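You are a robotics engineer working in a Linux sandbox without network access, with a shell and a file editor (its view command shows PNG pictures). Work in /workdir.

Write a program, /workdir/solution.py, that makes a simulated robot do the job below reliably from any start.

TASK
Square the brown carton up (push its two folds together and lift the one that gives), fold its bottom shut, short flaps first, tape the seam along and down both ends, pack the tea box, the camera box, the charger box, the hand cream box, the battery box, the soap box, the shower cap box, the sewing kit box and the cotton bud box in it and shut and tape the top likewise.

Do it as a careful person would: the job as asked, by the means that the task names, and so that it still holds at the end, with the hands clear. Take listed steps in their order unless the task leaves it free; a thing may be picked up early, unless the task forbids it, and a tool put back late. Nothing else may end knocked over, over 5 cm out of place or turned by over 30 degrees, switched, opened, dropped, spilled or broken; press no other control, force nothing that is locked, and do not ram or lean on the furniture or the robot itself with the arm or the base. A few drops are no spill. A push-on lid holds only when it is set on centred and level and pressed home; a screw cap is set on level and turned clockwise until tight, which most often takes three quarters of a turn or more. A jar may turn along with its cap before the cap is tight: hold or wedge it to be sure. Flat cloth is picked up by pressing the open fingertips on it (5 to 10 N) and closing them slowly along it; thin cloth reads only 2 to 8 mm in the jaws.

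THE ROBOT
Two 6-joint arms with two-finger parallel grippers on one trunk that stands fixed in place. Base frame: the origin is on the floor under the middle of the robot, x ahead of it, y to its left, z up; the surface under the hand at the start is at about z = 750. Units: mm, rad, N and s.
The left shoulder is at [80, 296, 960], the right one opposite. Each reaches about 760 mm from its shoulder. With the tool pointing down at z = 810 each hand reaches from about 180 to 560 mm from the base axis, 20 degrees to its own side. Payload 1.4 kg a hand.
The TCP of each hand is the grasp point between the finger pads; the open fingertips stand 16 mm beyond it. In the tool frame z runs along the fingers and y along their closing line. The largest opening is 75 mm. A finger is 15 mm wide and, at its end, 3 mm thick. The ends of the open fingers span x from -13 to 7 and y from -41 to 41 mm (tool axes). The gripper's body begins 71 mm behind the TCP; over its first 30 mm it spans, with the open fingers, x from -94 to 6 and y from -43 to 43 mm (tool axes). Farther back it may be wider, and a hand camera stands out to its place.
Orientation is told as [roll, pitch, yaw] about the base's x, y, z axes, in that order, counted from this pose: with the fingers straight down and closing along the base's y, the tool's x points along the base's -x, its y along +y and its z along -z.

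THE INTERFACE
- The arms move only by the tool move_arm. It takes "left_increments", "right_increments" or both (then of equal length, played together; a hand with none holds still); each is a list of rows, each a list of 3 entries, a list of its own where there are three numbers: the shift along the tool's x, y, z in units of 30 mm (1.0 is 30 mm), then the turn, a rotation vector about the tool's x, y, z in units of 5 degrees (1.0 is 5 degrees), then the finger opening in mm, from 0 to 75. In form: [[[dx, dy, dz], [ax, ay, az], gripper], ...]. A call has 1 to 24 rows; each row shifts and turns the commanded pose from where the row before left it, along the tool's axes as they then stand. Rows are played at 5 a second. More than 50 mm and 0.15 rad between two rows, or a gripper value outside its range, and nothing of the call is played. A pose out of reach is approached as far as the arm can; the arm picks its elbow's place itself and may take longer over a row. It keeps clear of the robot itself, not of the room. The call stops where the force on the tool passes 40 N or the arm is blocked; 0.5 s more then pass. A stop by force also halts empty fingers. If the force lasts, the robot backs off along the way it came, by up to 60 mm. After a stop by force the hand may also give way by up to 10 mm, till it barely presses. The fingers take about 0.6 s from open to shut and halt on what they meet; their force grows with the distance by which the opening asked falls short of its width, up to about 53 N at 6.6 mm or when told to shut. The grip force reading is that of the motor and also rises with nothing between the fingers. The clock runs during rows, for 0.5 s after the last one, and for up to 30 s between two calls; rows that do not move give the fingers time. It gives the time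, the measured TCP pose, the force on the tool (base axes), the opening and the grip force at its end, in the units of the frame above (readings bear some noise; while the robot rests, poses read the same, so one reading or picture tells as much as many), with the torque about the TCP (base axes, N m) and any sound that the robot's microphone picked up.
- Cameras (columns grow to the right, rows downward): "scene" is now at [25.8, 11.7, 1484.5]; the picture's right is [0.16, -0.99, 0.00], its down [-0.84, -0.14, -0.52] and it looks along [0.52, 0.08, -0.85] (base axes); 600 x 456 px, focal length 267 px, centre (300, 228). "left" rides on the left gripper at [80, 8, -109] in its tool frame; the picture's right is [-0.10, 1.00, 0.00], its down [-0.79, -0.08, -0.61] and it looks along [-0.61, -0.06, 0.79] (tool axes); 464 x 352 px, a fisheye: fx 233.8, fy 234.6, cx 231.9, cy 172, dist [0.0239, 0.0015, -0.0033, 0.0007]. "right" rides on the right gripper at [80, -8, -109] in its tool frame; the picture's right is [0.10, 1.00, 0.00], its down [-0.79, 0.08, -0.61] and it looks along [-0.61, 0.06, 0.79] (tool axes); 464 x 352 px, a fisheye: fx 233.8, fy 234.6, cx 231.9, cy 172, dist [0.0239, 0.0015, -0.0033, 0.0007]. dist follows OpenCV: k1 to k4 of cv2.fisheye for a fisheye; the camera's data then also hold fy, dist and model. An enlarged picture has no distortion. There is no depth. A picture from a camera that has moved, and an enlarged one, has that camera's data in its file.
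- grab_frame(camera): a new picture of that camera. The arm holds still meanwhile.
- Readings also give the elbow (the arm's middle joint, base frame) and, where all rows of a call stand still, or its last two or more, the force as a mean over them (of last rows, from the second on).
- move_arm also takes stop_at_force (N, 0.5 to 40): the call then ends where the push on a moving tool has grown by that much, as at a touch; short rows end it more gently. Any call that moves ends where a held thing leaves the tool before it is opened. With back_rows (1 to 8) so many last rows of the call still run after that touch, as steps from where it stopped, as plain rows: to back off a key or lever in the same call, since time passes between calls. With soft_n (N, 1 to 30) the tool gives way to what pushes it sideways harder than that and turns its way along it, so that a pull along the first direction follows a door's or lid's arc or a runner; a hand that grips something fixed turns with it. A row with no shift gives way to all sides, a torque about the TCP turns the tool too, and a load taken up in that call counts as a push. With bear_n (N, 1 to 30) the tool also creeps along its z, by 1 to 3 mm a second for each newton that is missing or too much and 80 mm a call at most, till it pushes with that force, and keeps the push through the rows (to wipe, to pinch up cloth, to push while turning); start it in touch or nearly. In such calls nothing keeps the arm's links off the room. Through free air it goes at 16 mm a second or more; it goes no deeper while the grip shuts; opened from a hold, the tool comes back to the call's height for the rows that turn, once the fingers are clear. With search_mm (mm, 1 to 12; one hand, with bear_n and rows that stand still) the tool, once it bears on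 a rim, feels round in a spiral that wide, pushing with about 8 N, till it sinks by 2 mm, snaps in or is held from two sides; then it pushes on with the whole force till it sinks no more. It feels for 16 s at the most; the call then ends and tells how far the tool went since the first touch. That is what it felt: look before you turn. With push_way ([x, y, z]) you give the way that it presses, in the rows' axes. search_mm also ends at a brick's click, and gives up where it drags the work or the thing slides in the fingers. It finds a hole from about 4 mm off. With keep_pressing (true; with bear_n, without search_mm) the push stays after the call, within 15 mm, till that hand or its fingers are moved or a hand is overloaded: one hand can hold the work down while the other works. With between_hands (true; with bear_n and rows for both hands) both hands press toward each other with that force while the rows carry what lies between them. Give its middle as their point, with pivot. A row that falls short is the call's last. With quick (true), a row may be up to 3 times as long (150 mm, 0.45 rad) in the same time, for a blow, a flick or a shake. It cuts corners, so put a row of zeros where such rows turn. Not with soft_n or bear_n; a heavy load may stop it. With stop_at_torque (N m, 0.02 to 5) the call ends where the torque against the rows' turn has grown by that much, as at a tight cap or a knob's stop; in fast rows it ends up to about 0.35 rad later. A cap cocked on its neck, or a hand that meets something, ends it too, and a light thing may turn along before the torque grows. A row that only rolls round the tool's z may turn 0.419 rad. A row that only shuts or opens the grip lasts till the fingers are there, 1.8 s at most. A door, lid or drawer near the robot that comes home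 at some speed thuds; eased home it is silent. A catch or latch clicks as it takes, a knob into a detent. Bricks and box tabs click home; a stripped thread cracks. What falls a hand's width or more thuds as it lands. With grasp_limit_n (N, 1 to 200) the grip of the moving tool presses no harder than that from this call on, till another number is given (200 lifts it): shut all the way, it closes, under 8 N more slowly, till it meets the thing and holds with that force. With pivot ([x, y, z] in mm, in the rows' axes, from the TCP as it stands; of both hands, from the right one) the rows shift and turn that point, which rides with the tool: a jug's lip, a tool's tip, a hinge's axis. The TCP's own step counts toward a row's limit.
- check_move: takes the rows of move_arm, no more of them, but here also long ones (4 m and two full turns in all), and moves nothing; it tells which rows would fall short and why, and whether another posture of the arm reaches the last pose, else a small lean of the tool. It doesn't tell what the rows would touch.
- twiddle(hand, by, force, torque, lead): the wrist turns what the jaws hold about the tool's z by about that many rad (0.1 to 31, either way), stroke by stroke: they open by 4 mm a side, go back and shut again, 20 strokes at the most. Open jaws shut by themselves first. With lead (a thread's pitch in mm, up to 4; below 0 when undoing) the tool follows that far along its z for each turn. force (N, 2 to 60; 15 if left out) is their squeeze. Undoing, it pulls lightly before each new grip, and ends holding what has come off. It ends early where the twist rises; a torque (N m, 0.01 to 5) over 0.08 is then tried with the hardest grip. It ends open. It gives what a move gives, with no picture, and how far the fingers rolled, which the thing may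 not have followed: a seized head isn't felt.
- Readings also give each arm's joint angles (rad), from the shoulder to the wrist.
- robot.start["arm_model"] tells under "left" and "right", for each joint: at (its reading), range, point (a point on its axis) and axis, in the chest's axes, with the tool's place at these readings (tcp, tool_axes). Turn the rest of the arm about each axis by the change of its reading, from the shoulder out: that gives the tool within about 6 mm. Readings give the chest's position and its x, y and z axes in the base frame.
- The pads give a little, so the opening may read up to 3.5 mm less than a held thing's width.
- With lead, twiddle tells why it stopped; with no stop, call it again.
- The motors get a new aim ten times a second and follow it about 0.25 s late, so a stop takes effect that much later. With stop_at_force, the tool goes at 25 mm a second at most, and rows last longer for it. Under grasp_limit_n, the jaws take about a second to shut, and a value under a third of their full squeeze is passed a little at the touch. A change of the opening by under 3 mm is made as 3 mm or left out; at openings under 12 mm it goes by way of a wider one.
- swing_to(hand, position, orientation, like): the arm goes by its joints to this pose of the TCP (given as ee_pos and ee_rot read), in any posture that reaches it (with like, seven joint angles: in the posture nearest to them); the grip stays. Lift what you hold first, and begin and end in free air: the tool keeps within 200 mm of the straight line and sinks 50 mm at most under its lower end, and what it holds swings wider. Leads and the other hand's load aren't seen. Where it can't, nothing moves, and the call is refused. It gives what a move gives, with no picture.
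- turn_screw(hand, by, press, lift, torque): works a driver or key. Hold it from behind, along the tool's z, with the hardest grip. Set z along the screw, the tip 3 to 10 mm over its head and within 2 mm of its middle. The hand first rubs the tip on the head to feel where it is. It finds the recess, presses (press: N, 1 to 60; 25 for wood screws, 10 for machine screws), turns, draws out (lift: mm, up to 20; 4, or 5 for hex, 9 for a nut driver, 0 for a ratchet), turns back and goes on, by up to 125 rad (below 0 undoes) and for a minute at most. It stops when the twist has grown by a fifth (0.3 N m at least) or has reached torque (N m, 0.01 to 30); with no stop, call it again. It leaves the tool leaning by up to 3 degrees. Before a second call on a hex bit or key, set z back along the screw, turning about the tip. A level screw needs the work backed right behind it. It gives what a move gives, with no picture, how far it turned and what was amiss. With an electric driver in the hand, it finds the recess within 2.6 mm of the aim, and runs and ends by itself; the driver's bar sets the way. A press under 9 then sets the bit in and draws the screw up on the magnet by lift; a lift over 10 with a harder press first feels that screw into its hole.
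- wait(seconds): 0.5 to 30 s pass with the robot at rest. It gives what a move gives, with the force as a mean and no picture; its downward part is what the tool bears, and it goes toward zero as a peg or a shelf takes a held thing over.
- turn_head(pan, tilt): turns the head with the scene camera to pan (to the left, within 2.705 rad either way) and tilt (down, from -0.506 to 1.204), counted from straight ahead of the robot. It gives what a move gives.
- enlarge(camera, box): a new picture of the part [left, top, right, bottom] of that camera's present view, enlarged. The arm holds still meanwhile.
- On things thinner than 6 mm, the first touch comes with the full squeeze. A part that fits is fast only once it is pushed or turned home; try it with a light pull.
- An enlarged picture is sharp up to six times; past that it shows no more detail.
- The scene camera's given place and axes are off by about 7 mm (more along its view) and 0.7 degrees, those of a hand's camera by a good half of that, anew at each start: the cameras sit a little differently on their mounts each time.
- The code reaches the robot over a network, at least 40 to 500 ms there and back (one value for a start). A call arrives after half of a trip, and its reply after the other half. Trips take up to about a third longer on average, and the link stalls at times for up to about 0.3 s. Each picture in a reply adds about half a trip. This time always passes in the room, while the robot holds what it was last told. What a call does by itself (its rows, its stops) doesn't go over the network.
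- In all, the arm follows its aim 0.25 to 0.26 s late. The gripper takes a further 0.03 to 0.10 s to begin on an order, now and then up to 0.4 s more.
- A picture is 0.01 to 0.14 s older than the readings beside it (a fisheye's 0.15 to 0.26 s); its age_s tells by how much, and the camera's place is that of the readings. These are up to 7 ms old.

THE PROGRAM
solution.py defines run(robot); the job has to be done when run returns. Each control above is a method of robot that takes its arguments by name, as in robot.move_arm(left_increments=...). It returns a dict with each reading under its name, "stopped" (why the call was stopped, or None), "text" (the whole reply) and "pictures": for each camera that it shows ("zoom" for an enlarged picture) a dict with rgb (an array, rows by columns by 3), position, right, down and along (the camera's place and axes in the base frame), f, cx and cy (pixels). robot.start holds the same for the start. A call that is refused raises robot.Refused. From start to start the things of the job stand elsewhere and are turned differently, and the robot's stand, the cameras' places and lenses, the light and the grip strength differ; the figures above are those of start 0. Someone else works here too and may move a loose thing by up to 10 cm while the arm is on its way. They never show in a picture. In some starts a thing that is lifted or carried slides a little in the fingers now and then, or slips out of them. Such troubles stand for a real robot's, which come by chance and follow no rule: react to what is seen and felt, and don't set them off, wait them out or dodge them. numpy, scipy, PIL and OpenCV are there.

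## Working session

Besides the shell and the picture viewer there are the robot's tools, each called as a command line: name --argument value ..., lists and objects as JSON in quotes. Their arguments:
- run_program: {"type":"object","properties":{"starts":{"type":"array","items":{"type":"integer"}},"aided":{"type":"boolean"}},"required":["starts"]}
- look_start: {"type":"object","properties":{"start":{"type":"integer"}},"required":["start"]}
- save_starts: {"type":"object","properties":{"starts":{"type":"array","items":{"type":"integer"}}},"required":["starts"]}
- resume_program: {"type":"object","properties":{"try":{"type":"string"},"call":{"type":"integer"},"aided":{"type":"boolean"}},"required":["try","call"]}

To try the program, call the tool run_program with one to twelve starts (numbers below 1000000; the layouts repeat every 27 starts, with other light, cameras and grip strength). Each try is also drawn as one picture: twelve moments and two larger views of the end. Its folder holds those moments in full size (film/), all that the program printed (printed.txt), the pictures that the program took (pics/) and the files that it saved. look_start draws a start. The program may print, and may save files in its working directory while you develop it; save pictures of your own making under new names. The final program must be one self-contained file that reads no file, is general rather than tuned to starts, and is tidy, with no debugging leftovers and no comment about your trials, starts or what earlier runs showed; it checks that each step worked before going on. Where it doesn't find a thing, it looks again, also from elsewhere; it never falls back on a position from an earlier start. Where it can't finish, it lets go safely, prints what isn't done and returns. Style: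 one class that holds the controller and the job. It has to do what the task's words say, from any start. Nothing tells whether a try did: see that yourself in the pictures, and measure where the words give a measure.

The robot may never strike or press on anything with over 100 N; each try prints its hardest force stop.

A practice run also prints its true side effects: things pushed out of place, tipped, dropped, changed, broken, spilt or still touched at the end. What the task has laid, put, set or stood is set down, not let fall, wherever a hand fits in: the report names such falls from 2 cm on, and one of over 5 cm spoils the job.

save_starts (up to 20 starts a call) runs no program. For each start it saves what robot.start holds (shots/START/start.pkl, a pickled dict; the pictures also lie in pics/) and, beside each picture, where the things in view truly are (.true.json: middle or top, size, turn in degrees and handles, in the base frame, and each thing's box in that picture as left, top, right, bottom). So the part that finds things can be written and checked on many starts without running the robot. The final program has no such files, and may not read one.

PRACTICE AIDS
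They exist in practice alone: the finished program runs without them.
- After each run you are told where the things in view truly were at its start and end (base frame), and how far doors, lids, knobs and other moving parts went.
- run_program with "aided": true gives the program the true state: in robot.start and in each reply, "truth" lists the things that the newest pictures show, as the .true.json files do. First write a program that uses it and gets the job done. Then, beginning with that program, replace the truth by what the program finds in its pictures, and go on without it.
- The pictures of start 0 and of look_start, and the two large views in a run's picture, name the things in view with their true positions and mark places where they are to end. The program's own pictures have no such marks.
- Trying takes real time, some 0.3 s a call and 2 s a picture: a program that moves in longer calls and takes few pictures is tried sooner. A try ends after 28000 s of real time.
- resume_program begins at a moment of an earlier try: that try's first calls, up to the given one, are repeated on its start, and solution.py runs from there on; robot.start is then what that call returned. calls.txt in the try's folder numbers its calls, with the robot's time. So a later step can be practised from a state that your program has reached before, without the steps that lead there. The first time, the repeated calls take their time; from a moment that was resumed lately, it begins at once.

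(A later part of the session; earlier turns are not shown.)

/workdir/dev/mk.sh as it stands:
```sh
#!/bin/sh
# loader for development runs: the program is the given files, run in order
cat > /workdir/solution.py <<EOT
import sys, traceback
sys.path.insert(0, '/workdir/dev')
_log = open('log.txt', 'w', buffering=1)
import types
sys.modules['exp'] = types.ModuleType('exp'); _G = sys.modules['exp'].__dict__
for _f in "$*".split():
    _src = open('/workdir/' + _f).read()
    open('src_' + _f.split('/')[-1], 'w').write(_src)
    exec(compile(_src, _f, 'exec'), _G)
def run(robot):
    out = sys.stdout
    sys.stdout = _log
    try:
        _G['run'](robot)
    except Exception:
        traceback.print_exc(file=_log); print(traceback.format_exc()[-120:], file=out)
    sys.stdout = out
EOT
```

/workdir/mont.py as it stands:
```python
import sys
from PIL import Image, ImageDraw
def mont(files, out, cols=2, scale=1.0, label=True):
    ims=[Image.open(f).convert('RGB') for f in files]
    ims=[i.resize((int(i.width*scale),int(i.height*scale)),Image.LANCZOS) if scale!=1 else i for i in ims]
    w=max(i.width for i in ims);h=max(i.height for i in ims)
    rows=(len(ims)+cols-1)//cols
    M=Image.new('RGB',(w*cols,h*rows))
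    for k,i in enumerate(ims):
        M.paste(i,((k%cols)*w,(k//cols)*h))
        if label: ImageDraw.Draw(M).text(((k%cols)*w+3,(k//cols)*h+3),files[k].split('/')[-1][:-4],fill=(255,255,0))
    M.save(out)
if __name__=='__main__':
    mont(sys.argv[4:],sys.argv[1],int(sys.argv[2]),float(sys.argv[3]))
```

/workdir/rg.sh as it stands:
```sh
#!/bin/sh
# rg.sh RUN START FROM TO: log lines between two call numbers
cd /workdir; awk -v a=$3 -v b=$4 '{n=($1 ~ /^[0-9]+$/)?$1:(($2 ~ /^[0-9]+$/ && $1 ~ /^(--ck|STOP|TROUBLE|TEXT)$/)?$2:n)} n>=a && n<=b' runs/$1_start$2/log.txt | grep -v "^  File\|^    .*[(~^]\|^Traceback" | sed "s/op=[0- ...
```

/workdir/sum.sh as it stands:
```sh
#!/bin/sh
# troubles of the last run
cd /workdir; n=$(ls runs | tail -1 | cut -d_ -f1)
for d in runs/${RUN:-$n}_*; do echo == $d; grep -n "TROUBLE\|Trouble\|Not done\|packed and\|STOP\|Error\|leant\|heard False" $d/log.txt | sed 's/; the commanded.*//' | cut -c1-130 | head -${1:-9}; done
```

View /workdir/runs/134_start1025/film.png

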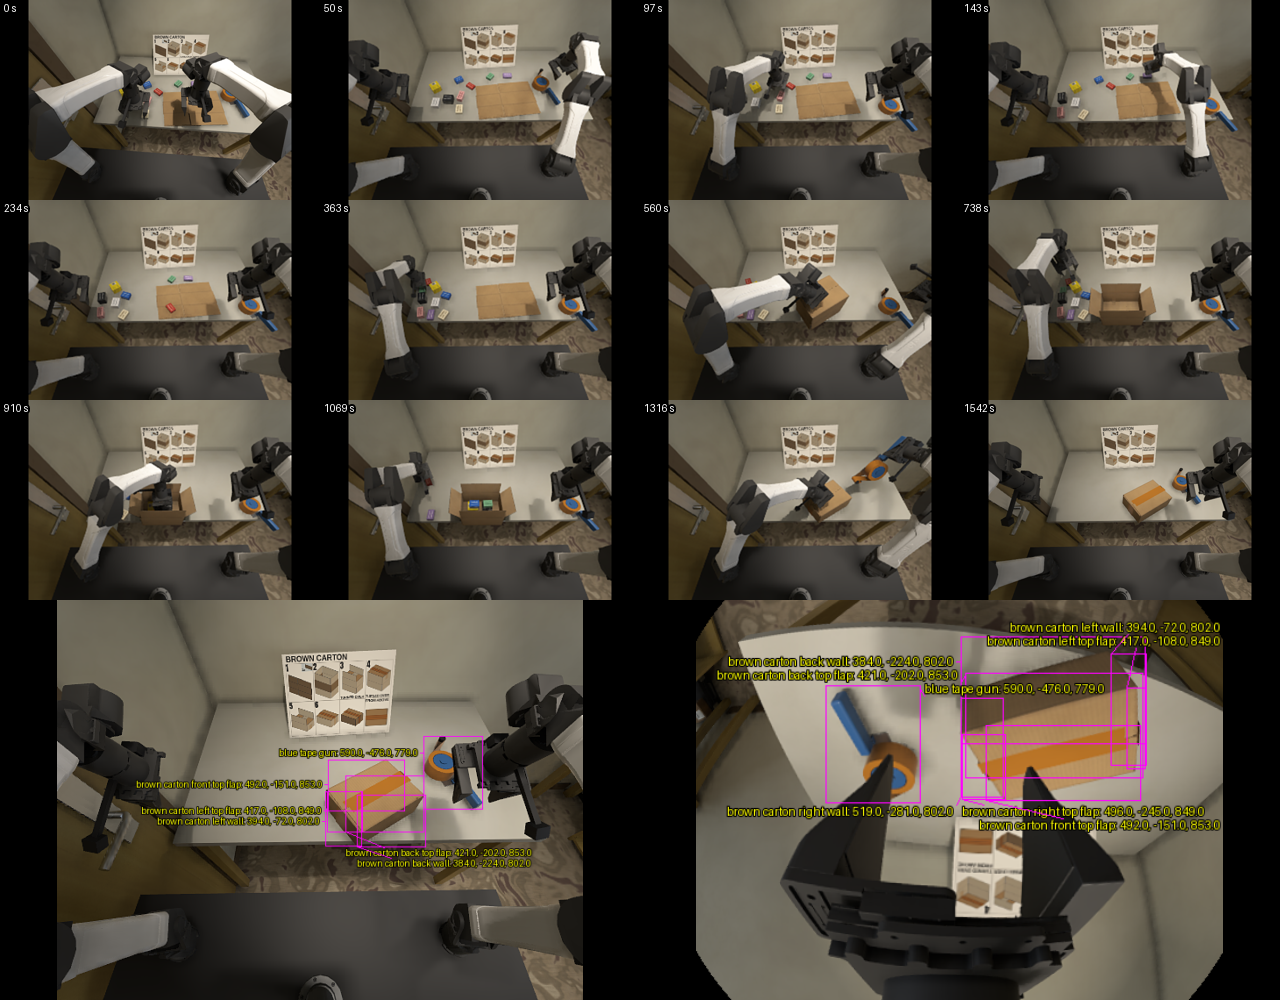

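```bash
cd /workdir && cp -r src tmp/src_134 && cp tmp/final.py tmp/final_134.py && dev/mk.sh tmp/all.py dev/d.py dev/e1.py
```

```text
(no output)
```

run_program --starts '[1023,1031,1032,1014,1019,1028,1016,1017,1018,1021]'

```text
start 1023: the program ran to its end; ended at 1096 s after 615 calls; force stops 0; side effects: none; picture: runs/135_start1023/film.png
truly, at the start (base frame, mm): tea box middle [413.0, 332.0, 773.0], turned 5.0 degrees; brown carton inside top [393.0, 41.0, 838.0], turned -93.0 degrees; camera box middle [359.0, 435.0, 772.0], turned 169.0 degrees; charger box middle [443.0, 225.0, 767.0], turned -83.0 degrees; hand cream box middle [557.0, 316.0, 768.0], turned -51.0 degrees; battery box middle [664.0, 123.0, 764.0], turned 40.0 degrees; soap box middle [354.0, 220.0, 762.0], turned -152.0 degrees; shower cap box middle [543.0, 217.0, 762.0], turned -125.0 degrees; sewing kit box middle [630.0, 225.0, 760.0], turned -39.0 degrees; cotton bud box middle [670.0, 32.0, 761.0], turned 120.0 degrees; blue tape gun middle [508.0, -330.0, 779.0], turned 20.0 degrees; brown carton right bottom flap middle [339.0, -161.0, 755.0], turned to -0.0 degrees (shut 90.0, open 0.0); brown carton back bottom flap middle [336.0, -126.0, 762.0], turned to 0.0 degrees (shut 90.0, open 0.0); brown carton left bottom flap middle [350.0, 79.0, 759.0], turned to 0.0 degrees (shut 90.0, open 0.0); brown carton back wall middle [430.0, -130.0, 762.0], turned to 178.0 degrees (shut 90.0, open 0.0); brown carton left wall middle [440.0, 74.0, 759.0], turned to 2.0 degrees (shut 90.0, open 0.0)
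truly, at the end (base frame, mm): brown carton middle [542.0, -105.0, 802.0], turned -57.0 degrees; cotton bud box middle [466.0, -211.0, 822.0], turned 123.0 degrees; brown carton back top flap middle [434.0, -179.0, 853.0], turned to 90.2 degrees (shut 90.0, open 0.0); brown carton back wall middle [398.0, -202.0, 802.0], turned to 91.4 degrees (shut 90.0, open 0.0); brown carton right top flap middle [512.0, -220.0, 849.0], turned to 90.0 degrees (shut 90.0, open 0.0); brown carton left top flap middle [428.0, -87.0, 849.0], turned to 90.0 degrees (shut 90.0, open 0.0); brown carton right wall middle [536.0, -256.0, 802.0], turned to 88.6 degrees (shut 90.0, open 0.0); brown carton front top flap middle [506.0, -128.0, 853.0], turned to 90.3 degrees (shut 90.0, open 0.0); blue tape gun middle [516.0, -338.0, 779.0], turned 19.0 degrees; brown carton left wall middle [404.0, -51.0, 802.0], turned to 88.6 degrees (shut 90.0, open 0.0)
truly, parts that move: brown carton right bottom flap turns from 90 (shut) to 0 (open) degrees: -0 at the start, -0 to 90 on the way, 89.7 at the end; brown carton back bottom flap turns from 90 (shut) to 0 (open) degrees: 0 at the start, -1.5 to 90.3 on the way, 90 at the end; brown carton left bottom flap turns from 90 (shut) to 0 (open) degrees: 0 at the start, -2.6 to 95.8 on the way, 89.7 at the end; brown carton back wall turns from 90 (shut) to 0 (open) degrees: 178 at the start, 58.1 to 178 on the way, 91.4 at the end; brown carton left wall turns from 90 (shut) to 0 (open) degrees: 2 at the start, 2 to 97.6 on the way, 88.6 at the end; brown carton front bottom flap turns from 90 (shut) to 0 (open) degrees: 0 at the start, -1.5 to 90.3 on the way, 90.1 at the end; brown carton back top flap turns from 90 (shut) to 0 (open) degrees: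 0 at the start, -8.8 to 90.3 on the way, 90.2 at the end; brown carton left top flap turns from 90 (shut) to 0 (open) degrees: 0 at the start, -39.9 to 90.7 on the way, 90 at the end

start 1031: the program ran to its end; ended at 1392 s after 822 calls; force stops 2, the hardest at 40 N; side effects: none; picture: runs/135_start1031/film.png
truly, at the start (base frame, mm): tea box middle [450.0, 295.0, 773.0], turned 16.0 degrees; brown carton inside top [475.0, -110.0, 838.0], turned -90.0 degrees; camera box middle [707.0, 6.0, 772.0], turned 1.0 degrees; charger box middle [509.0, 62.0, 767.0], turned 10.0 degrees; hand cream box middle [760.0, 132.0, 768.0], turned 138.0 degrees; battery box middle [719.0, -132.0, 764.0], turned 14.0 degrees; soap box middle [669.0, 229.0, 762.0], turned 69.0 degrees; shower cap box middle [549.0, 205.0, 762.0], turned 172.0 degrees; sewing kit box middle [412.0, 80.0, 760.0], turned 104.0 degrees; cotton bud box middle [737.0, -273.0, 761.0], turned -125.0 degrees; brown carton front bottom flap middle [426.0, -110.0, 752.0], turned to 0.0 degrees (shut 90.0, open 0.0); brown carton left bottom flap middle [430.0, -75.0, 759.0], turned to 0.0 degrees (shut 90.0, open 0.0); brown carton back bottom flap middle [426.0, -280.0, 762.0], turned to 0.0 degrees (shut 90.0, open 0.0); brown carton left wall middle [520.0, -75.0, 759.0], turned to 2.0 degrees (shut 90.0, open 0.0); brown carton back wall middle [520.0, -280.0, 762.0], turned to 178.0 degrees (shut 90.0, open 0.0); brown carton left top flap middle [610.0, -75.0, 759.0], turned to 0.0 degrees (shut 90.0, open 0.0)
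truly, at the end (base frame, mm): brown carton middle [557.0, -137.0, 802.0], turned -59.0 degrees; cotton bud box middle [463.0, -212.0, 821.0], turned 120.0 degrees; brown carton back top flap middle [443.0, -201.0, 853.0], turned to 90.2 degrees (shut 90.0, open 0.0); brown carton back wall middle [406.0, -223.0, 802.0], turned to 88.6 degrees (shut 90.0, open 0.0); brown carton right top flap middle [523.0, -247.0, 849.0], turned to 90.0 degrees (shut 90.0, open 0.0); brown carton left top flap middle [440.0, -113.0, 849.0], turned to 90.0 degrees (shut 90.0, open 0.0); brown carton front top flap middle [520.0, -159.0, 853.0], turned to 90.3 degrees (shut 90.0, open 0.0); brown carton right wall middle [544.0, -285.0, 802.0], turned to 91.4 degrees (shut 90.0, open 0.0); brown carton left wall middle [419.0, -75.0, 802.0], turned to 91.4 degrees (shut 90.0, open 0.0); blue tape gun middle [528.0, -452.0, 779.0], turned 4.0 degrees
truly, parts that move: brown carton front bottom flap turns from 90 (shut) to 0 (open) degrees: 0 at the start, -1.5 to 90.2 on the way, 90 at the end; brown carton left bottom flap turns from 90 (shut) to 0 (open) degrees: 0 at the start, -2.2 to 93.8 on the way, 89.7 at the end; brown carton back bottom flap turns from 90 (shut) to 0 (open) degrees: 0 at the start, -1.5 to 90.3 on the way, 90 at the end; brown carton left wall turns from 90 (shut) to 0 (open) degrees: 2 at the start, 2 to 92.1 on the way, 91.4 at the end; brown carton back wall turns from 90 (shut) to 0 (open) degrees: 178 at the start, 59.7 to 178 on the way, 88.6 at the end; brown carton left top flap turns from 90 (shut) to 0 (open) degrees: 0 at the start, -38.4 to 93.6 on the way, 90 at the end; brown carton back top flap turns from 90 (shut) to 0 (open) degrees: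 0 at the start, -10.2 to 90.3 on the way, 90.2 at the end; brown carton front top flap turns from 90 (shut) to 0 (open) degrees: 0 at the start, -0.9 to 90.3 on the way, 90.3 at the end

start 1032: the program ran to its end; ended at 1525 s after 713 calls; force stops 0; side effects: none; picture: runs/135_start1032/film.png
truly, at the start (base frame, mm): brown carton middle [481.0, -19.0, 752.0], turned -75.0 degrees; tea box middle [408.0, 186.0, 773.0], turned -88.0 degrees; brown carton inside top [438.0, -30.0, 838.0], turned -75.0 degrees; camera box middle [494.0, 248.0, 772.0], turned 115.0 degrees; charger box middle [591.0, 388.0, 767.0], turned -106.0 degrees; hand cream box middle [679.0, 226.0, 768.0], turned -80.0 degrees; battery box middle [754.0, 67.0, 764.0], turned 21.0 degrees; soap box middle [476.0, 374.0, 762.0], turned -136.0 degrees; shower cap box middle [659.0, 105.0, 762.0], turned 69.0 degrees; sewing kit box middle [587.0, 192.0, 760.0], turned 10.0 degrees; cotton bud box middle [718.0, -39.0, 761.0], turned -66.0 degrees; brown carton left bottom flap middle [385.0, -8.0, 759.0], turned to 0.0 degrees (shut 90.0, open 0.0); brown carton front bottom flap middle [390.0, -43.0, 752.0], turned to 0.0 degrees (shut 90.0, open 0.0); brown carton left wall middle [472.0, 15.0, 759.0], turned to 2.0 degrees (shut 90.0, open 0.0); brown carton back bottom flap middle [433.0, -207.0, 762.0], turned to 0.0 degrees (shut 90.0, open 0.0); brown carton back wall middle [524.0, -183.0, 762.0], turned to 178.0 degrees (shut 90.0, open 0.0)
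truly, at the end (base frame, mm): brown carton middle [550.0, -131.0, 802.0], turned -60.0 degrees; cotton bud box middle [460.0, -220.0, 822.0], turned -59.0 degrees; brown carton back top flap middle [440.0, -201.0, 853.0], turned to 90.2 degrees (shut 90.0, open 0.0); brown carton back wall middle [403.0, -222.0, 802.0], turned to 91.9 degrees (shut 90.0, open 0.0); brown carton right top flap middle [515.0, -245.0, 849.0], turned to 90.0 degrees (shut 90.0, open 0.0); brown carton left top flap middle [438.0, -108.0, 849.0], turned to 90.0 degrees (shut 90.0, open 0.0); brown carton front top flap middle [513.0, -152.0, 853.0], turned to 90.3 degrees (shut 90.0, open 0.0); brown carton right wall middle [537.0, -282.0, 802.0], turned to 88.1 degrees (shut 90.0, open 0.0); brown carton left wall middle [415.0, -71.0, 802.0], turned to 88.1 degrees (shut 90.0, open 0.0); brown carton left bottom flap middle [438.0, -108.0, 755.0], turned to 89.7 degrees (shut 90.0, open 0.0); blue tape gun middle [564.0, -416.0, 779.0], turned 10.0 degrees; brown carton front bottom flap middle [513.0, -152.0, 752.0], turned to 90.0 degrees (shut 90.0, open 0.0)
truly, parts that move: brown carton left bottom flap turns from 90 (shut) to 0 (open) degrees: 0 at the start, -2.4 to 98.1 on the way, 89.7 at the end; brown carton front bottom flap turns from 90 (shut) to 0 (open) degrees: 0 at the start, -1.5 to 90 on the way, 90 at the end; brown carton left wall turns from 90 (shut) to 0 (open) degrees: 2 at the start, 2 to 95.3 on the way, 88.1 at the end; brown carton back bottom flap turns from 90 (shut) to 0 (open) degrees: 0 at the start, -1.5 to 90.3 on the way, 90 at the end; brown carton back wall turns from 90 (shut) to 0 (open) degrees: 178 at the start, 56.9 to 178 on the way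, 91.9 at the end; brown carton left top flap turns from 90 (shut) to 0 (open) degrees: 0 at the start, -38.8 to 91.7 on the way, 90 at the end; brown carton front top flap turns from 90 (shut) to 0 (open) degrees: 0 at the start, -0.4 to 90.3 on the way, 90.3 at the end; brown carton back top flap turns from 90 (shut) to 0 (open) degrees: 0 at the start, -8.8 to 90.3 on the way, 90.2 at the end

start 1014: the program ran to its end; ended at 1612 s after 801 calls; force stops 1, the hardest at 70 N; side effects: none; picture: runs/135_start1014/film.png
truly, at the start (base frame, mm): brown carton middle [420.0, -10.0, 752.0], turned -90.0 degrees; tea box middle [327.0, 301.0, 773.0], turned -72.0 degrees; brown carton inside top [375.0, -10.0, 838.0], turned -90.0 degrees; camera box middle [403.0, 324.0, 772.0], turned -98.0 degrees; charger box middle [562.0, 194.0, 767.0], turned 129.0 degrees; hand cream box middle [585.0, 312.0, 768.0], turned -150.0 degrees; battery box middle [656.0, 132.0, 764.0], turned 98.0 degrees; soap box middle [320.0, 180.0, 762.0], turned -93.0 degrees; shower cap box middle [397.0, 166.0, 762.0], turned 23.0 degrees; sewing kit box middle [488.0, 339.0, 760.0], turned -134.0 degrees; cotton bud box middle [652.0, -198.0, 761.0], turned -147.0 degrees; brown carton back bottom flap middle [326.0, -180.0, 762.0], turned to 0.0 degrees (shut 90.0, open 0.0); brown carton front bottom flap middle [326.0, -10.0, 752.0], turned to 0.0 degrees (shut 90.0, open 0.0); brown carton left bottom flap middle [330.0, 25.0, 759.0], turned to 0.0 degrees (shut 90.0, open 0.0); brown carton back wall middle [420.0, -180.0, 762.0], turned to 178.0 degrees (shut 90.0, open 0.0); brown carton left wall middle [420.0, 25.0, 759.0], turned to 2.0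 degrees (shut 90.0, open 0.0)
truly, at the end (base frame, mm): brown carton middle [556.0, -109.0, 802.0], turned -56.0 degrees; cotton bud box middle [464.0, -205.0, 821.0], turned 123.0 degrees; brown carton back top flap middle [449.0, -184.0, 853.0], turned to 89.5 degrees (shut 90.0, open 0.0); brown carton back wall middle [413.0, -208.0, 802.0], turned to 91.0 degrees (shut 90.0, open 0.0); brown carton right top flap middle [528.0, -224.0, 849.0], turned to 90.0 degrees (shut 90.0, open 0.0); blue tape gun middle [452.0, -425.0, 779.0], turned 2.0 degrees; brown carton left top flap middle [441.0, -93.0, 849.0], turned to 90.0 degrees (shut 90.0, open 0.0); brown carton front top flap middle [520.0, -133.0, 853.0], turned to 90.3 degrees (shut 90.0, open 0.0); brown carton right wall middle [553.0, -260.0, 802.0], turned to 89.0 degrees (shut 90.0, open 0.0); brown carton left wall middle [417.0, -58.0, 802.0], turned to 89.0 degrees (shut 90.0, open 0.0); brown carton front bottom flap middle [520.0, -133.0, 752.0], turned to 90.0 degrees (shut 90.0, open 0.0)
truly, parts that move: brown carton back bottom flap turns from 90 (shut) to 0 (open) degrees: 0 at the start, -1.5 to 90.3 on the way, 90 at the end; brown carton front bottom flap turns from 90 (shut) to 0 (open) degrees: 0 at the start, -1.5 to 90 on the way, 90 at the end; brown carton left bottom flap turns from 90 (shut) to 0 (open) degrees: 0 at the start, -2.5 to 90 on the way, 89.7 at the end; brown carton back wall turns from 90 (shut) to 0 (open) degrees: 178 at the start, 55.6 to 178 on the way, 91 at the end; brown carton left wall turns from 90 (shut) to 0 (open) degrees: 2 at the start, 2 to 94.8 on the way, 89 at the end; brown carton back top flap turns from 90 (shut) to 0 (open) degrees: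 0 at the start, -5.3 to 89.5 on the way, 89.5 at the end; brown carton left top flap turns from 90 (shut) to 0 (open) degrees: 0 at the start, -39.4 to 90 on the way, 90 at the end; brown carton front top flap turns from 90 (shut) to 0 (open) degrees: 0 at the start, -1.3 to 90.3 on the way, 90.3 at the end

start 1019: the program ran to its end; ended at 1378 s after 697 calls; force stops 0; side effects: none; picture: runs/135_start1019/film.png
truly, at the start (base frame, mm): brown carton middle [470.0, -10.0, 752.0], turned -90.0 degrees; tea box middle [369.0, 317.0, 773.0], turned 101.0 degrees; brown carton inside top [425.0, -10.0, 838.0], turned -90.0 degrees; camera box middle [476.0, 261.0, 772.0], turned -2.0 degrees; charger box middle [333.0, 227.0, 767.0], turned 172.0 degrees; hand cream box middle [350.0, 153.0, 768.0], turned 178.0 degrees; battery box middle [676.0, 197.0, 764.0], turned 39.0 degrees; soap box middle [585.0, 326.0, 762.0], turned 136.0 degrees; shower cap box middle [690.0, 93.0, 762.0], turned -117.0 degrees; sewing kit box middle [689.0, -19.0, 760.0], turned -143.0 degrees; cotton bud box middle [696.0, -194.0, 761.0], turned 53.0 degrees; brown carton back bottom flap middle [376.0, -180.0, 762.0], turned to 0.0 degrees (shut 90.0, open 0.0); brown carton front bottom flap middle [376.0, -10.0, 752.0], turned to 0.0 degrees (shut 90.0, open 0.0); brown carton left bottom flap middle [380.0, 25.0, 759.0], turned to 0.0 degrees (shut 90.0, open 0.0); brown carton back wall middle [470.0, -180.0, 762.0], turned to 178.0 degrees (shut 90.0, open 0.0); brown carton left wall middle [470.0, 25.0, 759.0], turned to 2.0 degrees (shut 90.0, open 0.0)
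truly, at the end (base frame, mm): brown carton middle [527.0, -117.0, 802.0], turned -58.0 degrees; cotton bud box middle [438.0, -204.0, 821.0], turned -55.0 degrees; brown carton back top flap middle [419.0, -190.0, 853.0], turned to 90.2 degrees (shut 90.0, open 0.0); brown carton back wall middle [382.0, -213.0, 802.0], turned to 92.2 degrees (shut 90.0, open 0.0); brown carton right top flap middle [494.0, -233.0, 849.0], turned to 90.0 degrees (shut 90.0, open 0.0); brown carton left top flap middle [414.0, -97.0, 849.0], turned to 90.0 degrees (shut 90.0, open 0.0); brown carton right wall middle [518.0, -269.0, 802.0], turned to 87.8 degrees (shut 90.0, open 0.0); brown carton front top flap middle [490.0, -139.0, 853.0], turned to 90.3 degrees (shut 90.0, open 0.0); blue tape gun middle [493.0, -412.0, 779.0], turned 1.0 degrees; brown carton left wall middle [390.0, -61.0, 802.0], turned to 87.8 degrees (shut 90.0, open 0.0); brown carton left bottom flap middle [414.0, -97.0, 755.0], turned to 89.7 degrees (shut 90.0, open 0.0); brown carton front bottom flap middle [490.0, -139.0, 752.0], turned to 90.0 degrees (shut 90.0, open 0.0)
truly, parts that move: brown carton back bottom flap turns from 90 (shut) to 0 (open) degrees: 0 at the start, -1.5 to 90.3 on the way, 90 at the end; brown carton front bottom flap turns from 90 (shut) to 0 (open) degrees: 0 at the start, -1.5 to 90.3 on the way, 90 at the end; brown carton left bottom flap turns from 90 (shut) to 0 (open) degrees: 0 at the start, -2.8 to 96.8 on the way, 89.7 at the end; brown carton back wall turns from 90 (shut) to 0 (open) degrees: 178 at the start, 57.1 to 178 on the way, 92.2 at the end; brown carton left wall turns from 90 (shut) to 0 (open) degrees: 2 at the start, 2 to 96.4 on the way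, 87.8 at the end; brown carton back top flap turns from 90 (shut) to 0 (open) degrees: 0 at the start, -9.1 to 90.3 on the way, 90.2 at the end; brown carton left top flap turns from 90 (shut) to 0 (open) degrees: 0 at the start, -40.1 to 91.2 on the way, 90 at the end; brown carton front top flap turns from 90 (shut) to 0 (open) degrees: 0 at the start, -1.2 to 90.3 on the way, 90.3 at the end

start 1028: the program ran to its end; ended at 1472 s after 855 calls; force stops 0; side effects: none; picture: runs/135_start1028/film.png
truly, at the start (base frame, mm): tea box middle [472.0, 274.0, 773.0], turned 117.0 degrees; brown carton inside top [455.0, -137.0, 838.0], turned -83.0 degrees; camera box middle [668.0, 70.0, 772.0], turned 149.0 degrees; charger box middle [589.0, 296.0, 767.0], turned -136.0 degrees; hand cream box middle [507.0, 61.0, 768.0], turned 39.0 degrees; battery box middle [697.0, -161.0, 764.0], turned -80.0 degrees; soap box middle [404.0, 134.0, 762.0], turned -99.0 degrees; shower cap box middle [693.0, -30.0, 762.0], turned 91.0 degrees; sewing kit box middle [715.0, 159.0, 760.0], turned 148.0 degrees; cotton bud box middle [731.0, -290.0, 761.0], turned -51.0 degrees; brown carton left bottom flap middle [406.0, -108.0, 759.0], turned to 0.0 degrees (shut 90.0, open 0.0); brown carton front bottom flap middle [406.0, -143.0, 752.0], turned to 0.0 degrees (shut 90.0, open 0.0); brown carton left wall middle [495.0, -96.0, 759.0], turned to 2.0 degrees (shut 90.0, open 0.0); brown carton back bottom flap middle [428.0, -311.0, 762.0], turned to 0.0 degrees (shut 90.0, open 0.0); brown carton back wall middle [521.0, -300.0, 762.0], turned to 178.0 degrees (shut 90.0, open 0.0); brown carton left top flap middle [584.0, -85.0, 759.0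], turned to 0.0 degrees (shut 90.0, open 0.0)
truly, at the end (base frame, mm): brown carton middle [577.0, -139.0, 802.0], turned -60.0 degrees; cotton bud box middle [490.0, -228.0, 822.0], turned -58.0 degrees; brown carton back top flap middle [467.0, -210.0, 853.0], turned to 90.0 degrees (shut 90.0, open 0.0); brown carton back wall middle [430.0, -231.0, 802.0], turned to 92.0 degrees (shut 90.0, open 0.0); brown carton right top flap middle [542.0, -254.0, 849.0], turned to 90.0 degrees (shut 90.0, open 0.0); brown carton left top flap middle [465.0, -117.0, 849.0], turned to 90.0 degrees (shut 90.0, open 0.0); brown carton front top flap middle [539.0, -161.0, 853.0], turned to 90.3 degrees (shut 90.0, open 0.0); brown carton right wall middle [564.0, -291.0, 802.0], turned to 88.0 degrees (shut 90.0, open 0.0); brown carton left wall middle [442.0, -80.0, 802.0], turned to 88.0 degrees (shut 90.0, open 0.0); blue tape gun middle [582.0, -490.0, 779.0], turned 20.0 degrees
truly, parts that move: brown carton left bottom flap turns from 90 (shut) to 0 (open) degrees: 0 at the start, -2.5 to 97.3 on the way, 89.7 at the end; brown carton front bottom flap turns from 90 (shut) to 0 (open) degrees: 0 at the start, -1.5 to 89.9 on the way, 89.8 at the end; brown carton left wall turns from 90 (shut) to 0 (open) degrees: 2 at the start, 2 to 117.9 on the way, 88 at the end; brown carton back bottom flap turns from 90 (shut) to 0 (open) degrees: 0 at the start, -1.5 to 90.3 on the way, 90 at the end; brown carton back wall turns from 90 (shut) to 0 (open) degrees: 178 at the start, 62.1 to 178 on the way, 92 at the end; brown carton left top flap turns from 90 (shut) to 0 (open) degrees: 0 at the start, -40.5 to 90 on the way, 90 at the end; brown carton front top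 flap turns from 90 (shut) to 0 (open) degrees: 0 at the start, -1.4 to 90.3 on the way, 90.3 at the end; brown carton back top flap turns from 90 (shut) to 0 (open) degrees: 0 at the start, -7.8 to 90.1 on the way, 90 at the end

start 1016: the program ran to its end; ended at 1381 s after 662 calls; force stops 0; side effects: none; picture: runs/135_start1016/film.png
truly, at the start (base frame, mm): brown carton middle [327.0, -76.0, 752.0], turned -77.0 degrees; tea box middle [428.0, 352.0, 773.0], turned -170.0 degrees; brown carton inside top [283.0, -86.0, 838.0], turned -77.0 degrees; camera box middle [628.0, 203.0, 772.0], turned 87.0 degrees; charger box middle [351.0, 131.0, 767.0], turned 56.0 degrees; hand cream box middle [359.0, 213.0, 768.0], turned -2.0 degrees; battery box middle [556.0, -54.0, 764.0], turned 4.0 degrees; soap box middle [258.0, 203.0, 762.0], turned -45.0 degrees; shower cap box middle [583.0, 96.0, 762.0], turned -104.0 degrees; sewing kit box middle [502.0, 259.0, 760.0], turned 20.0 degrees; cotton bud box middle [570.0, -213.0, 761.0], turned -101.0 degrees; brown carton front bottom flap middle [235.0, -97.0, 752.0], turned to 0.0 degrees (shut 90.0, open 0.0); brown carton left wall middle [319.0, -42.0, 759.0], turned to 2.0 degrees (shut 90.0, open 0.0); brown carton left bottom flap middle [231.0, -61.0, 759.0], turned to 0.0 degrees (shut 90.0, open 0.0); brown carton back wall middle [364.0, -241.0, 762.0], turned to 178.0 degrees (shut 90.0, open 0.0); brown carton back bottom flap middle [273.0, -262.0, 762.0], turned to 0.0 degrees (shut 90.0, open 0.0)
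truly, at the end (base frame, mm): brown carton middle [540.0, -129.0, 802.0], turned -61.0 degrees; cotton bud box middle [451.0, -211.0, 821.0], turned 123.0 degrees; brown carton back top flap middle [430.0, -198.0, 853.0], turned to 89.8 degrees (shut 90.0, open 0.0); brown carton back wall middle [392.0, -219.0, 802.0], turned to 92.2 degrees (shut 90.0, open 0.0); brown carton right top flap middle [504.0, -243.0, 849.0], turned to 90.0 degrees (shut 90.0, open 0.0); brown carton left top flap middle [429.0, -105.0, 849.0], turned to 90.0 degrees (shut 90.0, open 0.0); brown carton right wall middle [526.0, -280.0, 802.0], turned to 87.8 degrees (shut 90.0, open 0.0); brown carton front top flap middle [503.0, -150.0, 853.0], turned to 90.3 degrees (shut 90.0, open 0.0); brown carton left wall middle [406.0, -68.0, 802.0], turned to 87.8 degrees (shut 90.0, open 0.0); blue tape gun middle [513.0, -477.0, 779.0], turned 2.0 degrees; brown carton left bottom flap middle [429.0, -105.0, 755.0], turned to 89.7 degrees (shut 90.0, open 0.0)
truly, parts that move: brown carton front bottom flap turns from 90 (shut) to 0 (open) degrees: 0 at the start, -1.3 to 89.9 on the way, 89.9 at the end; brown carton left wall turns from 90 (shut) to 0 (open) degrees: 2 at the start, 2 to 92.7 on the way, 87.8 at the end; brown carton left bottom flap turns from 90 (shut) to 0 (open) degrees: 0 at the start, -2.9 to 95.6 on the way, 89.7 at the end; brown carton back wall turns from 90 (shut) to 0 (open) degrees: 178 at the start, 60.9 to 178 on the way, 92.2 at the end; brown carton back bottom flap turns from 90 (shut) to 0 (open) degrees: 0 at the start, -1.5 to 90.3 on the way, 90 at the end; brown carton back top flap turns from 90 (shut) to 0 (open) degrees: 0 at the start,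 -9.2 to 89.9 on the way, 89.8 at the end; brown carton left top flap turns from 90 (shut) to 0 (open) degrees: 0 at the start, -39.2 to 90.8 on the way, 90 at the end; brown carton front top flap turns from 90 (shut) to 0 (open) degrees: 0 at the start, -1.5 to 90.3 on the way, 90.3 at the end

start 1017: the program ran to its end; ended at 1530 s after 820 calls; force stops 0; side effects: none; picture: runs/135_start1017/film.png
truly, at the start (base frame, mm): tea box middle [591.0, 178.0, 773.0], turned -53.0 degrees; brown carton inside top [395.0, -125.0, 838.0], turned -83.0 degrees; camera box middle [490.0, 66.0, 772.0], turned -126.0 degrees; charger box middle [603.0, 279.0, 767.0], turned -104.0 degrees; hand cream box middle [393.0, 282.0, 768.0], turned -67.0 degrees; battery box middle [748.0, 44.0, 764.0], turned -121.0 degrees; soap box middle [389.0, 100.0, 762.0], turned -180.0 degrees; shower cap box middle [646.0, -296.0, 762.0], turned 79.0 degrees; sewing kit box middle [626.0, -37.0, 760.0], turned 120.0 degrees; cotton bud box middle [711.0, -141.0, 761.0], turned 52.0 degrees; brown carton back bottom flap middle [368.0, -300.0, 762.0], turned to 0.0 degrees (shut 90.0, open 0.0); brown carton front bottom flap middle [346.0, -131.0, 752.0], turned to 0.0 degrees (shut 90.0, open 0.0); brown carton left bottom flap middle [345.0, -96.0, 759.0], turned to 0.0 degrees (shut 90.0, open 0.0); brown carton back wall middle [461.0, -287.0, 762.0], turned to 178.0 degrees (shut 90.0, open 0.0); brown carton left wall middle [434.0, -84.0, 759.0], turned to 2.0 degrees (shut 90.0, open 0.0); brown carton back top flap middle [554.0, -275.0, 762.0], turned to 0.0 degrees (shut 90.0, open 0.0)
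truly, at the end (base frame, mm): brown carton middle [558.0, -125.0, 802.0], turned -59.0 degrees; cotton bud box middle [463.0, -208.0, 821.0], turned -57.0 degrees; brown carton back top flap middle [448.0, -196.0, 853.0], turned to 90.2 degrees (shut 90.0, open 0.0); brown carton back wall middle [411.0, -218.0, 802.0], turned to 91.1 degrees (shut 90.0, open 0.0); brown carton right top flap middle [525.0, -239.0, 849.0], turned to 90.0 degrees (shut 90.0, open 0.0); brown carton left top flap middle [444.0, -104.0, 849.0], turned to 90.0 degrees (shut 90.0, open 0.0); brown carton front top flap middle [521.0, -148.0, 853.0], turned to 90.3 degrees (shut 90.0, open 0.0); brown carton right wall middle [548.0, -276.0, 802.0], turned to 88.9 degrees (shut 90.0, open 0.0); brown carton left wall middle [421.0, -68.0, 802.0], turned to 88.9 degrees (shut 90.0, open 0.0); brown carton left bottom flap middle [444.0, -104.0, 755.0], turned to 89.7 degrees (shut 90.0, open 0.0); brown carton front bottom flap middle [521.0, -148.0, 752.0], turned to 90.0 degrees (shut 90.0, open 0.0)
truly, parts that move: brown carton back bottom flap turns from 90 (shut) to 0 (open) degrees: 0 at the start, -1.5 to 90.3 on the way, 90 at the end; brown carton front bottom flap turns from 90 (shut) to 0 (open) degrees: 0 at the start, -1.3 to 90.3 on the way, 90 at the end; brown carton left bottom flap turns from 90 (shut) to 0 (open) degrees: 0 at the start, -1.9 to 95.1 on the way, 89.7 at the end; brown carton back wall turns from 90 (shut) to 0 (open) degrees: 178 at the start, 58.1 to 178 on the way, 91.1 at the end; brown carton left wall turns from 90 (shut) to 0 (open) degrees: 2 at the start, 2 to 121.9 on the way, 88.9 at the end; brown carton back top flap turns from 90 (shut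) to 0 (open) degrees: 0 at the start, -7.4 to 90.3 on the way, 90.2 at the end; brown carton left top flap turns from 90 (shut) to 0 (open) degrees: 0 at the start, -38.9 to 90 on the way, 90 at the end; brown carton front top flap turns from 90 (shut) to 0 (open) degrees: 0 at the start, -0.6 to 90.3 on the way, 90.3 at the end

start 1018: the program ran to its end; ended at 1240 s after 718 calls; force stops 0; side effects: none; picture: runs/135_start1018/film.png
truly, at the start (base frame, mm): tea box middle [424.0, 325.0, 773.0], turned 48.0 degrees; brown carton inside top [382.0, -64.0, 838.0], turned -102.0 degrees; camera box middle [494.0, 185.0, 772.0], turned 45.0 degrees; charger box middle [689.0, 220.0, 767.0], turned 2.0 degrees; hand cream box middle [286.0, 196.0, 768.0], turned -35.0 degrees; battery box middle [604.0, -171.0, 764.0], turned -89.0 degrees; soap box middle [407.0, 166.0, 762.0], turned -72.0 degrees; shower cap box middle [610.0, 88.0, 762.0], turned -48.0 degrees; sewing kit box middle [330.0, 377.0, 760.0], turned -116.0 degrees; cotton bud box middle [625.0, -44.0, 761.0], turned 80.0 degrees; brown carton left bottom flap middle [345.0, -20.0, 759.0], turned to 0.0 degrees (shut 90.0, open 0.0); brown carton back bottom flap middle [299.0, -220.0, 762.0], turned to 0.0 degrees (shut 90.0, open 0.0); brown carton front bottom flap middle [334.0, -54.0, 752.0], turned to 0.0 degrees (shut 90.0, open 0.0); brown carton left wall middle [433.0, -39.0, 759.0], turned to 2.0 degrees (shut 90.0, open 0.0); brown carton back wall middle [391.0, -240.0, 762.0], turned to 178.0 degrees (shut 90.0, open 0.0); brown carton left top flap middle [521.0, -58.0, 759.0], turned to 0.0 degrees (shut 90.0, open 0.0)
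truly, at the end (base frame, mm): brown carton middle [602.0, -144.0, 802.0], turned -58.0 degrees; brown carton inside top [529.0, -191.0, 758.0], turned -58.0 degrees; cotton bud box middle [516.0, -241.0, 822.0], turned -56.0 degrees; brown carton back top flap middle [496.0, -220.0, 853.0], turned to 90.2 degrees (shut 90.0, open 0.0); brown carton back wall middle [459.0, -243.0, 802.0], turned to 92.2 degrees (shut 90.0, open 0.0); brown carton right top flap middle [572.0, -261.0, 849.0], turned to 90.0 degrees (shut 90.0, open 0.0); brown carton left top flap middle [490.0, -126.0, 849.0], turned to 90.0 degrees (shut 90.0, open 0.0); brown carton front top flap middle [566.0, -167.0, 853.0], turned to 90.3 degrees (shut 90.0, open 0.0); brown carton right wall middle [596.0, -296.0, 802.0], turned to 87.8 degrees (shut 90.0, open 0.0); brown carton left wall middle [465.0, -91.0, 802.0], turned to 87.8 degrees (shut 90.0, open 0.0); brown carton left bottom flap middle [490.0, -126.0, 755.0], turned to 89.7 degrees (shut 90.0, open 0.0); blue tape gun middle [568.0, -431.0, 779.0], turned -10.0 degrees; brown carton front bottom flap middle [566.0, -167.0, 752.0], turned to 90.0 degrees (shut 90.0, open 0.0)
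truly, parts that move: brown carton left bottom flap turns from 90 (shut) to 0 (open) degrees: 0 at the start, -2.5 to 91.5 on the way, 89.7 at the end; brown carton back bottom flap turns from 90 (shut) to 0 (open) degrees: 0 at the start, -1.5 to 90.3 on the way, 90 at the end; brown carton front bottom flap turns from 90 (shut) to 0 (open) degrees: 0 at the start, -1.5 to 90.1 on the way, 90 at the end; brown carton left wall turns from 90 (shut) to 0 (open) degrees: 2 at the start, 2 to 119.4 on the way, 87.8 at the end; brown carton back wall turns from 90 (shut) to 0 (open) degrees: 178 at the start, 60.6 to 178 on the way, 92.2 at the end; brown carton left top flap turns from 90 (shut) to 0 (open) degrees: 0 at the start, -39.7 to 90 on the way, 90 at the end; brown carton back top flap turns from 90 (shut) to 0 (open) degrees: 0 at the start, -7.4 to 90.3 on the way, 90.2 at the end; brown carton front top flap turns from 90 (shut) to 0 (open) degrees: 0 at the start, -0.9 to 90.3 on the way, 90.3 at the end

start 1021: the program ran to its end; ended at 1246 s after 706 calls; force stops 0; side effects: none; picture: runs/135_start1021/film.png
truly, at the start (base frame, mm): brown carton middle [385.0, -122.0, 752.0], turned -80.0 degrees; tea box middle [367.0, 273.0, 773.0], turned -62.0 degrees; brown carton inside top [341.0, -129.0, 838.0], turned -80.0 degrees; camera box middle [404.0, 179.0, 772.0], turned -91.0 degrees; charger box middle [556.0, 131.0, 767.0], turned -167.0 degrees; hand cream box middle [624.0, 40.0, 768.0], turned -41.0 degrees; battery box middle [633.0, -158.0, 764.0], turned 13.0 degrees; soap box middle [508.0, 275.0, 762.0], turned 23.0 degrees; shower cap box middle [505.0, 48.0, 762.0], turned -38.0 degrees; sewing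 kit box middle [679.0, 161.0, 760.0], turned -157.0 degrees; cotton bud box middle [649.0, -322.0, 761.0], turned 80.0 degrees; brown carton front bottom flap middle [293.0, -137.0, 752.0], turned to 0.0 degrees (shut 90.0, open 0.0); brown carton back bottom flap middle [321.0, -305.0, 762.0], turned to 0.0 degrees (shut 90.0, open 0.0); brown carton left bottom flap middle [291.0, -102.0, 759.0], turned to 0.0 degrees (shut 90.0, open 0.0); brown carton back wall middle [414.0, -289.0, 762.0], turned to 178.0 degrees (shut 90.0, open 0.0); brown carton left wall middle [379.0, -87.0, 759.0], turned to 2.0 degrees (shut 90.0, open 0.0)
truly, at the end (base frame, mm): brown carton middle [537.0, -105.0, 802.0], turned -57.0 degrees; cotton bud box middle [456.0, -198.0, 822.0], turned 126.0 degrees; brown carton back top flap middle [432.0, -182.0, 853.0], turned to 90.2 degrees (shut 90.0, open 0.0); brown carton back wall middle [396.0, -205.0, 802.0], turned to 92.1 degrees (shut 90.0, open 0.0); brown carton right top flap middle [508.0, -221.0, 849.0], turned to 90.0 degrees (shut 90.0, open 0.0); brown carton left top flap middle [424.0, -89.0, 849.0], turned to 90.0 degrees (shut 90.0, open 0.0); brown carton right wall middle [533.0, -257.0, 802.0], turned to 87.9 degrees (shut 90.0, open 0.0); brown carton front top flap middle [501.0, -128.0, 853.0], turned to 90.3 degrees (shut 90.0, open 0.0); blue tape gun middle [484.0, -497.0, 779.0], turned 9.0 degrees; brown carton left wall middle [399.0, -53.0, 802.0], turned to 87.9 degrees (shut 90.0, open 0.0); brown carton left bottom flap middle [424.0, -89.0, 755.0], turned to 89.7 degrees (shut 90.0, open 0.0)
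truly, parts that move: brown carton front bottom flap turns from 90 (shut) to 0 (open) degrees: 0 at the start, -1.5 to 90.3 on the way, 90 at the end; brown carton back bottom flap turns from 90 (shut) to 0 (open) degrees: 0 at the start, -1.5 to 90.3 on the way, 90 at the end; brown carton left bottom flap turns from 90 (shut) to 0 (open) degrees: 0 at the start, -1.8 to 92.1 on the way, 89.7 at the end; brown carton back wall turns from 90 (shut) to 0 (open) degrees: 178 at the start, 58.3 to 178 on the way, 92.1 at the end; brown carton left wall turns from 90 (shut) to 0 (open) degrees: 2 at the start, 2 to 95.9 on the way, 87.9 at the end; brown carton back top flap turns from 90 (shut) to 0 (open) degrees: 0 at the start, -9.7 to 90.3 on the way, 90.2 at the end; brown carton left top flap turns from 90 (shut) to 0 (open) degrees: 0 at the start, -38.7 to 92.4 on the way, 90 at the end; brown carton front top flap turns from 90 (shut) to 0 (open) degrees: 0 at the start, -0.8 to 90.3 on the way, 90.3 at the end
```

```bash
cd /workdir; ./sum.sh 8; ls runs/135_start1021/film | tail -4; ls runs/135_start1021/pics | tail -5
```

```text
== runs/135_start1014
41:STOP 204 stopped in row 14 (left hand): the force on the tool passed its limit at 70 N (the readings are from after the
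137:STOP 716 stopped in row 5 (right hand): the held thing left the tool
158:The carton is packed and taped.
== runs/135_start1016
129:The carton is packed and taped.
== runs/135_start1017
55:STOP 340 stopped in row 5 (right hand): the held thing left the tool
154:The carton is packed and taped.
== runs/135_start1018
138:The carton is packed and taped.
== runs/135_start1019
133:The carton is packed and taped.
== runs/135_start1021
128:The carton is packed and taped.
== runs/135_start1023
119:The carton is packed and taped.
== runs/135_start1028
160:The carton is packed and taped.
== runs/135_start1031
8:STOP 38 stopped in row 3 (right hand): the force on the tool passed its limit at 40 N (the readings are from after the
9:TROUBLE 38 set_gun_aside:1164 shift_gun:1154 release:1079 move:671 play:744 halt:759
10:Trouble: stopped in row 3 (right hand): the force on the tool passed its limit at 40 N (the readings are from after the stop)
21:STOP 106 stopped in row 9 (right hand): the force on the tool passed its limit at 40 N (the readings are from after the
153:The carton is packed and taped.
== runs/135_start1032
136:The carton is packed and taped.
08_721s.png
09_893s.png
10_1044s.png
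11_1246s.png
752_zoom.png
754_right.json
754_right.png
765_right.json
765_right.png
```

```bash
cd /workdir && cat > ends.sh <<'E'
#!/bin/sh
# last zoom of every try of a run
cd /workdir; f=""; for d in runs/$1_*; do f="$f $(ls $d/pics/*_zoom.png | sort -t/ -k4 -n | tail -1)"; done; python3 mont.py tmp/a.png ${2:-4} ${3:-0.5} $f; echo $f | sed 's/runs\///g; s/pics\///g; s/_zoom.png//g'
E
chmod +x ends.sh; ./ends.sh 135; ./rg.sh 135 1014 185 225 220; grep -n "^20[2-5]" runs/135_start1014/calls.txt | cut -c1-300
```

```text
135_start1014/852 135_start1016/707 135_start1017/869 135_start1018/754 135_start1019/743 135_start1021/752 135_start1023/657 135_start1028/902 135_start1031/870 135_start1032/762
188 lifted 0.00
192 lifted 0.00
198 carton 506 11 -24 174 L q=0.64 thud
199 carton 504 11 -23 -7 L q=0.66 
200 carton 507 14 -23 2 L q=0.61 
201 carton 511 16 -24 2 L q=0.65 
STOP 204 stopped in row 14 (left hand): the force on the tool passed its limit at 70 N (the readings are from after the
209 carton 488 -161 -1 2 L q=0.84 
218 lifted 0.97
224 carton 489 -123 0 72 L q=0.85 
--ck 224 lying t 435.2
202:202 385.1 s move_arm
203:203 386.3 s move_arm
204:204 389.7 s move_arm
205:205 394.4 s move_arm
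```

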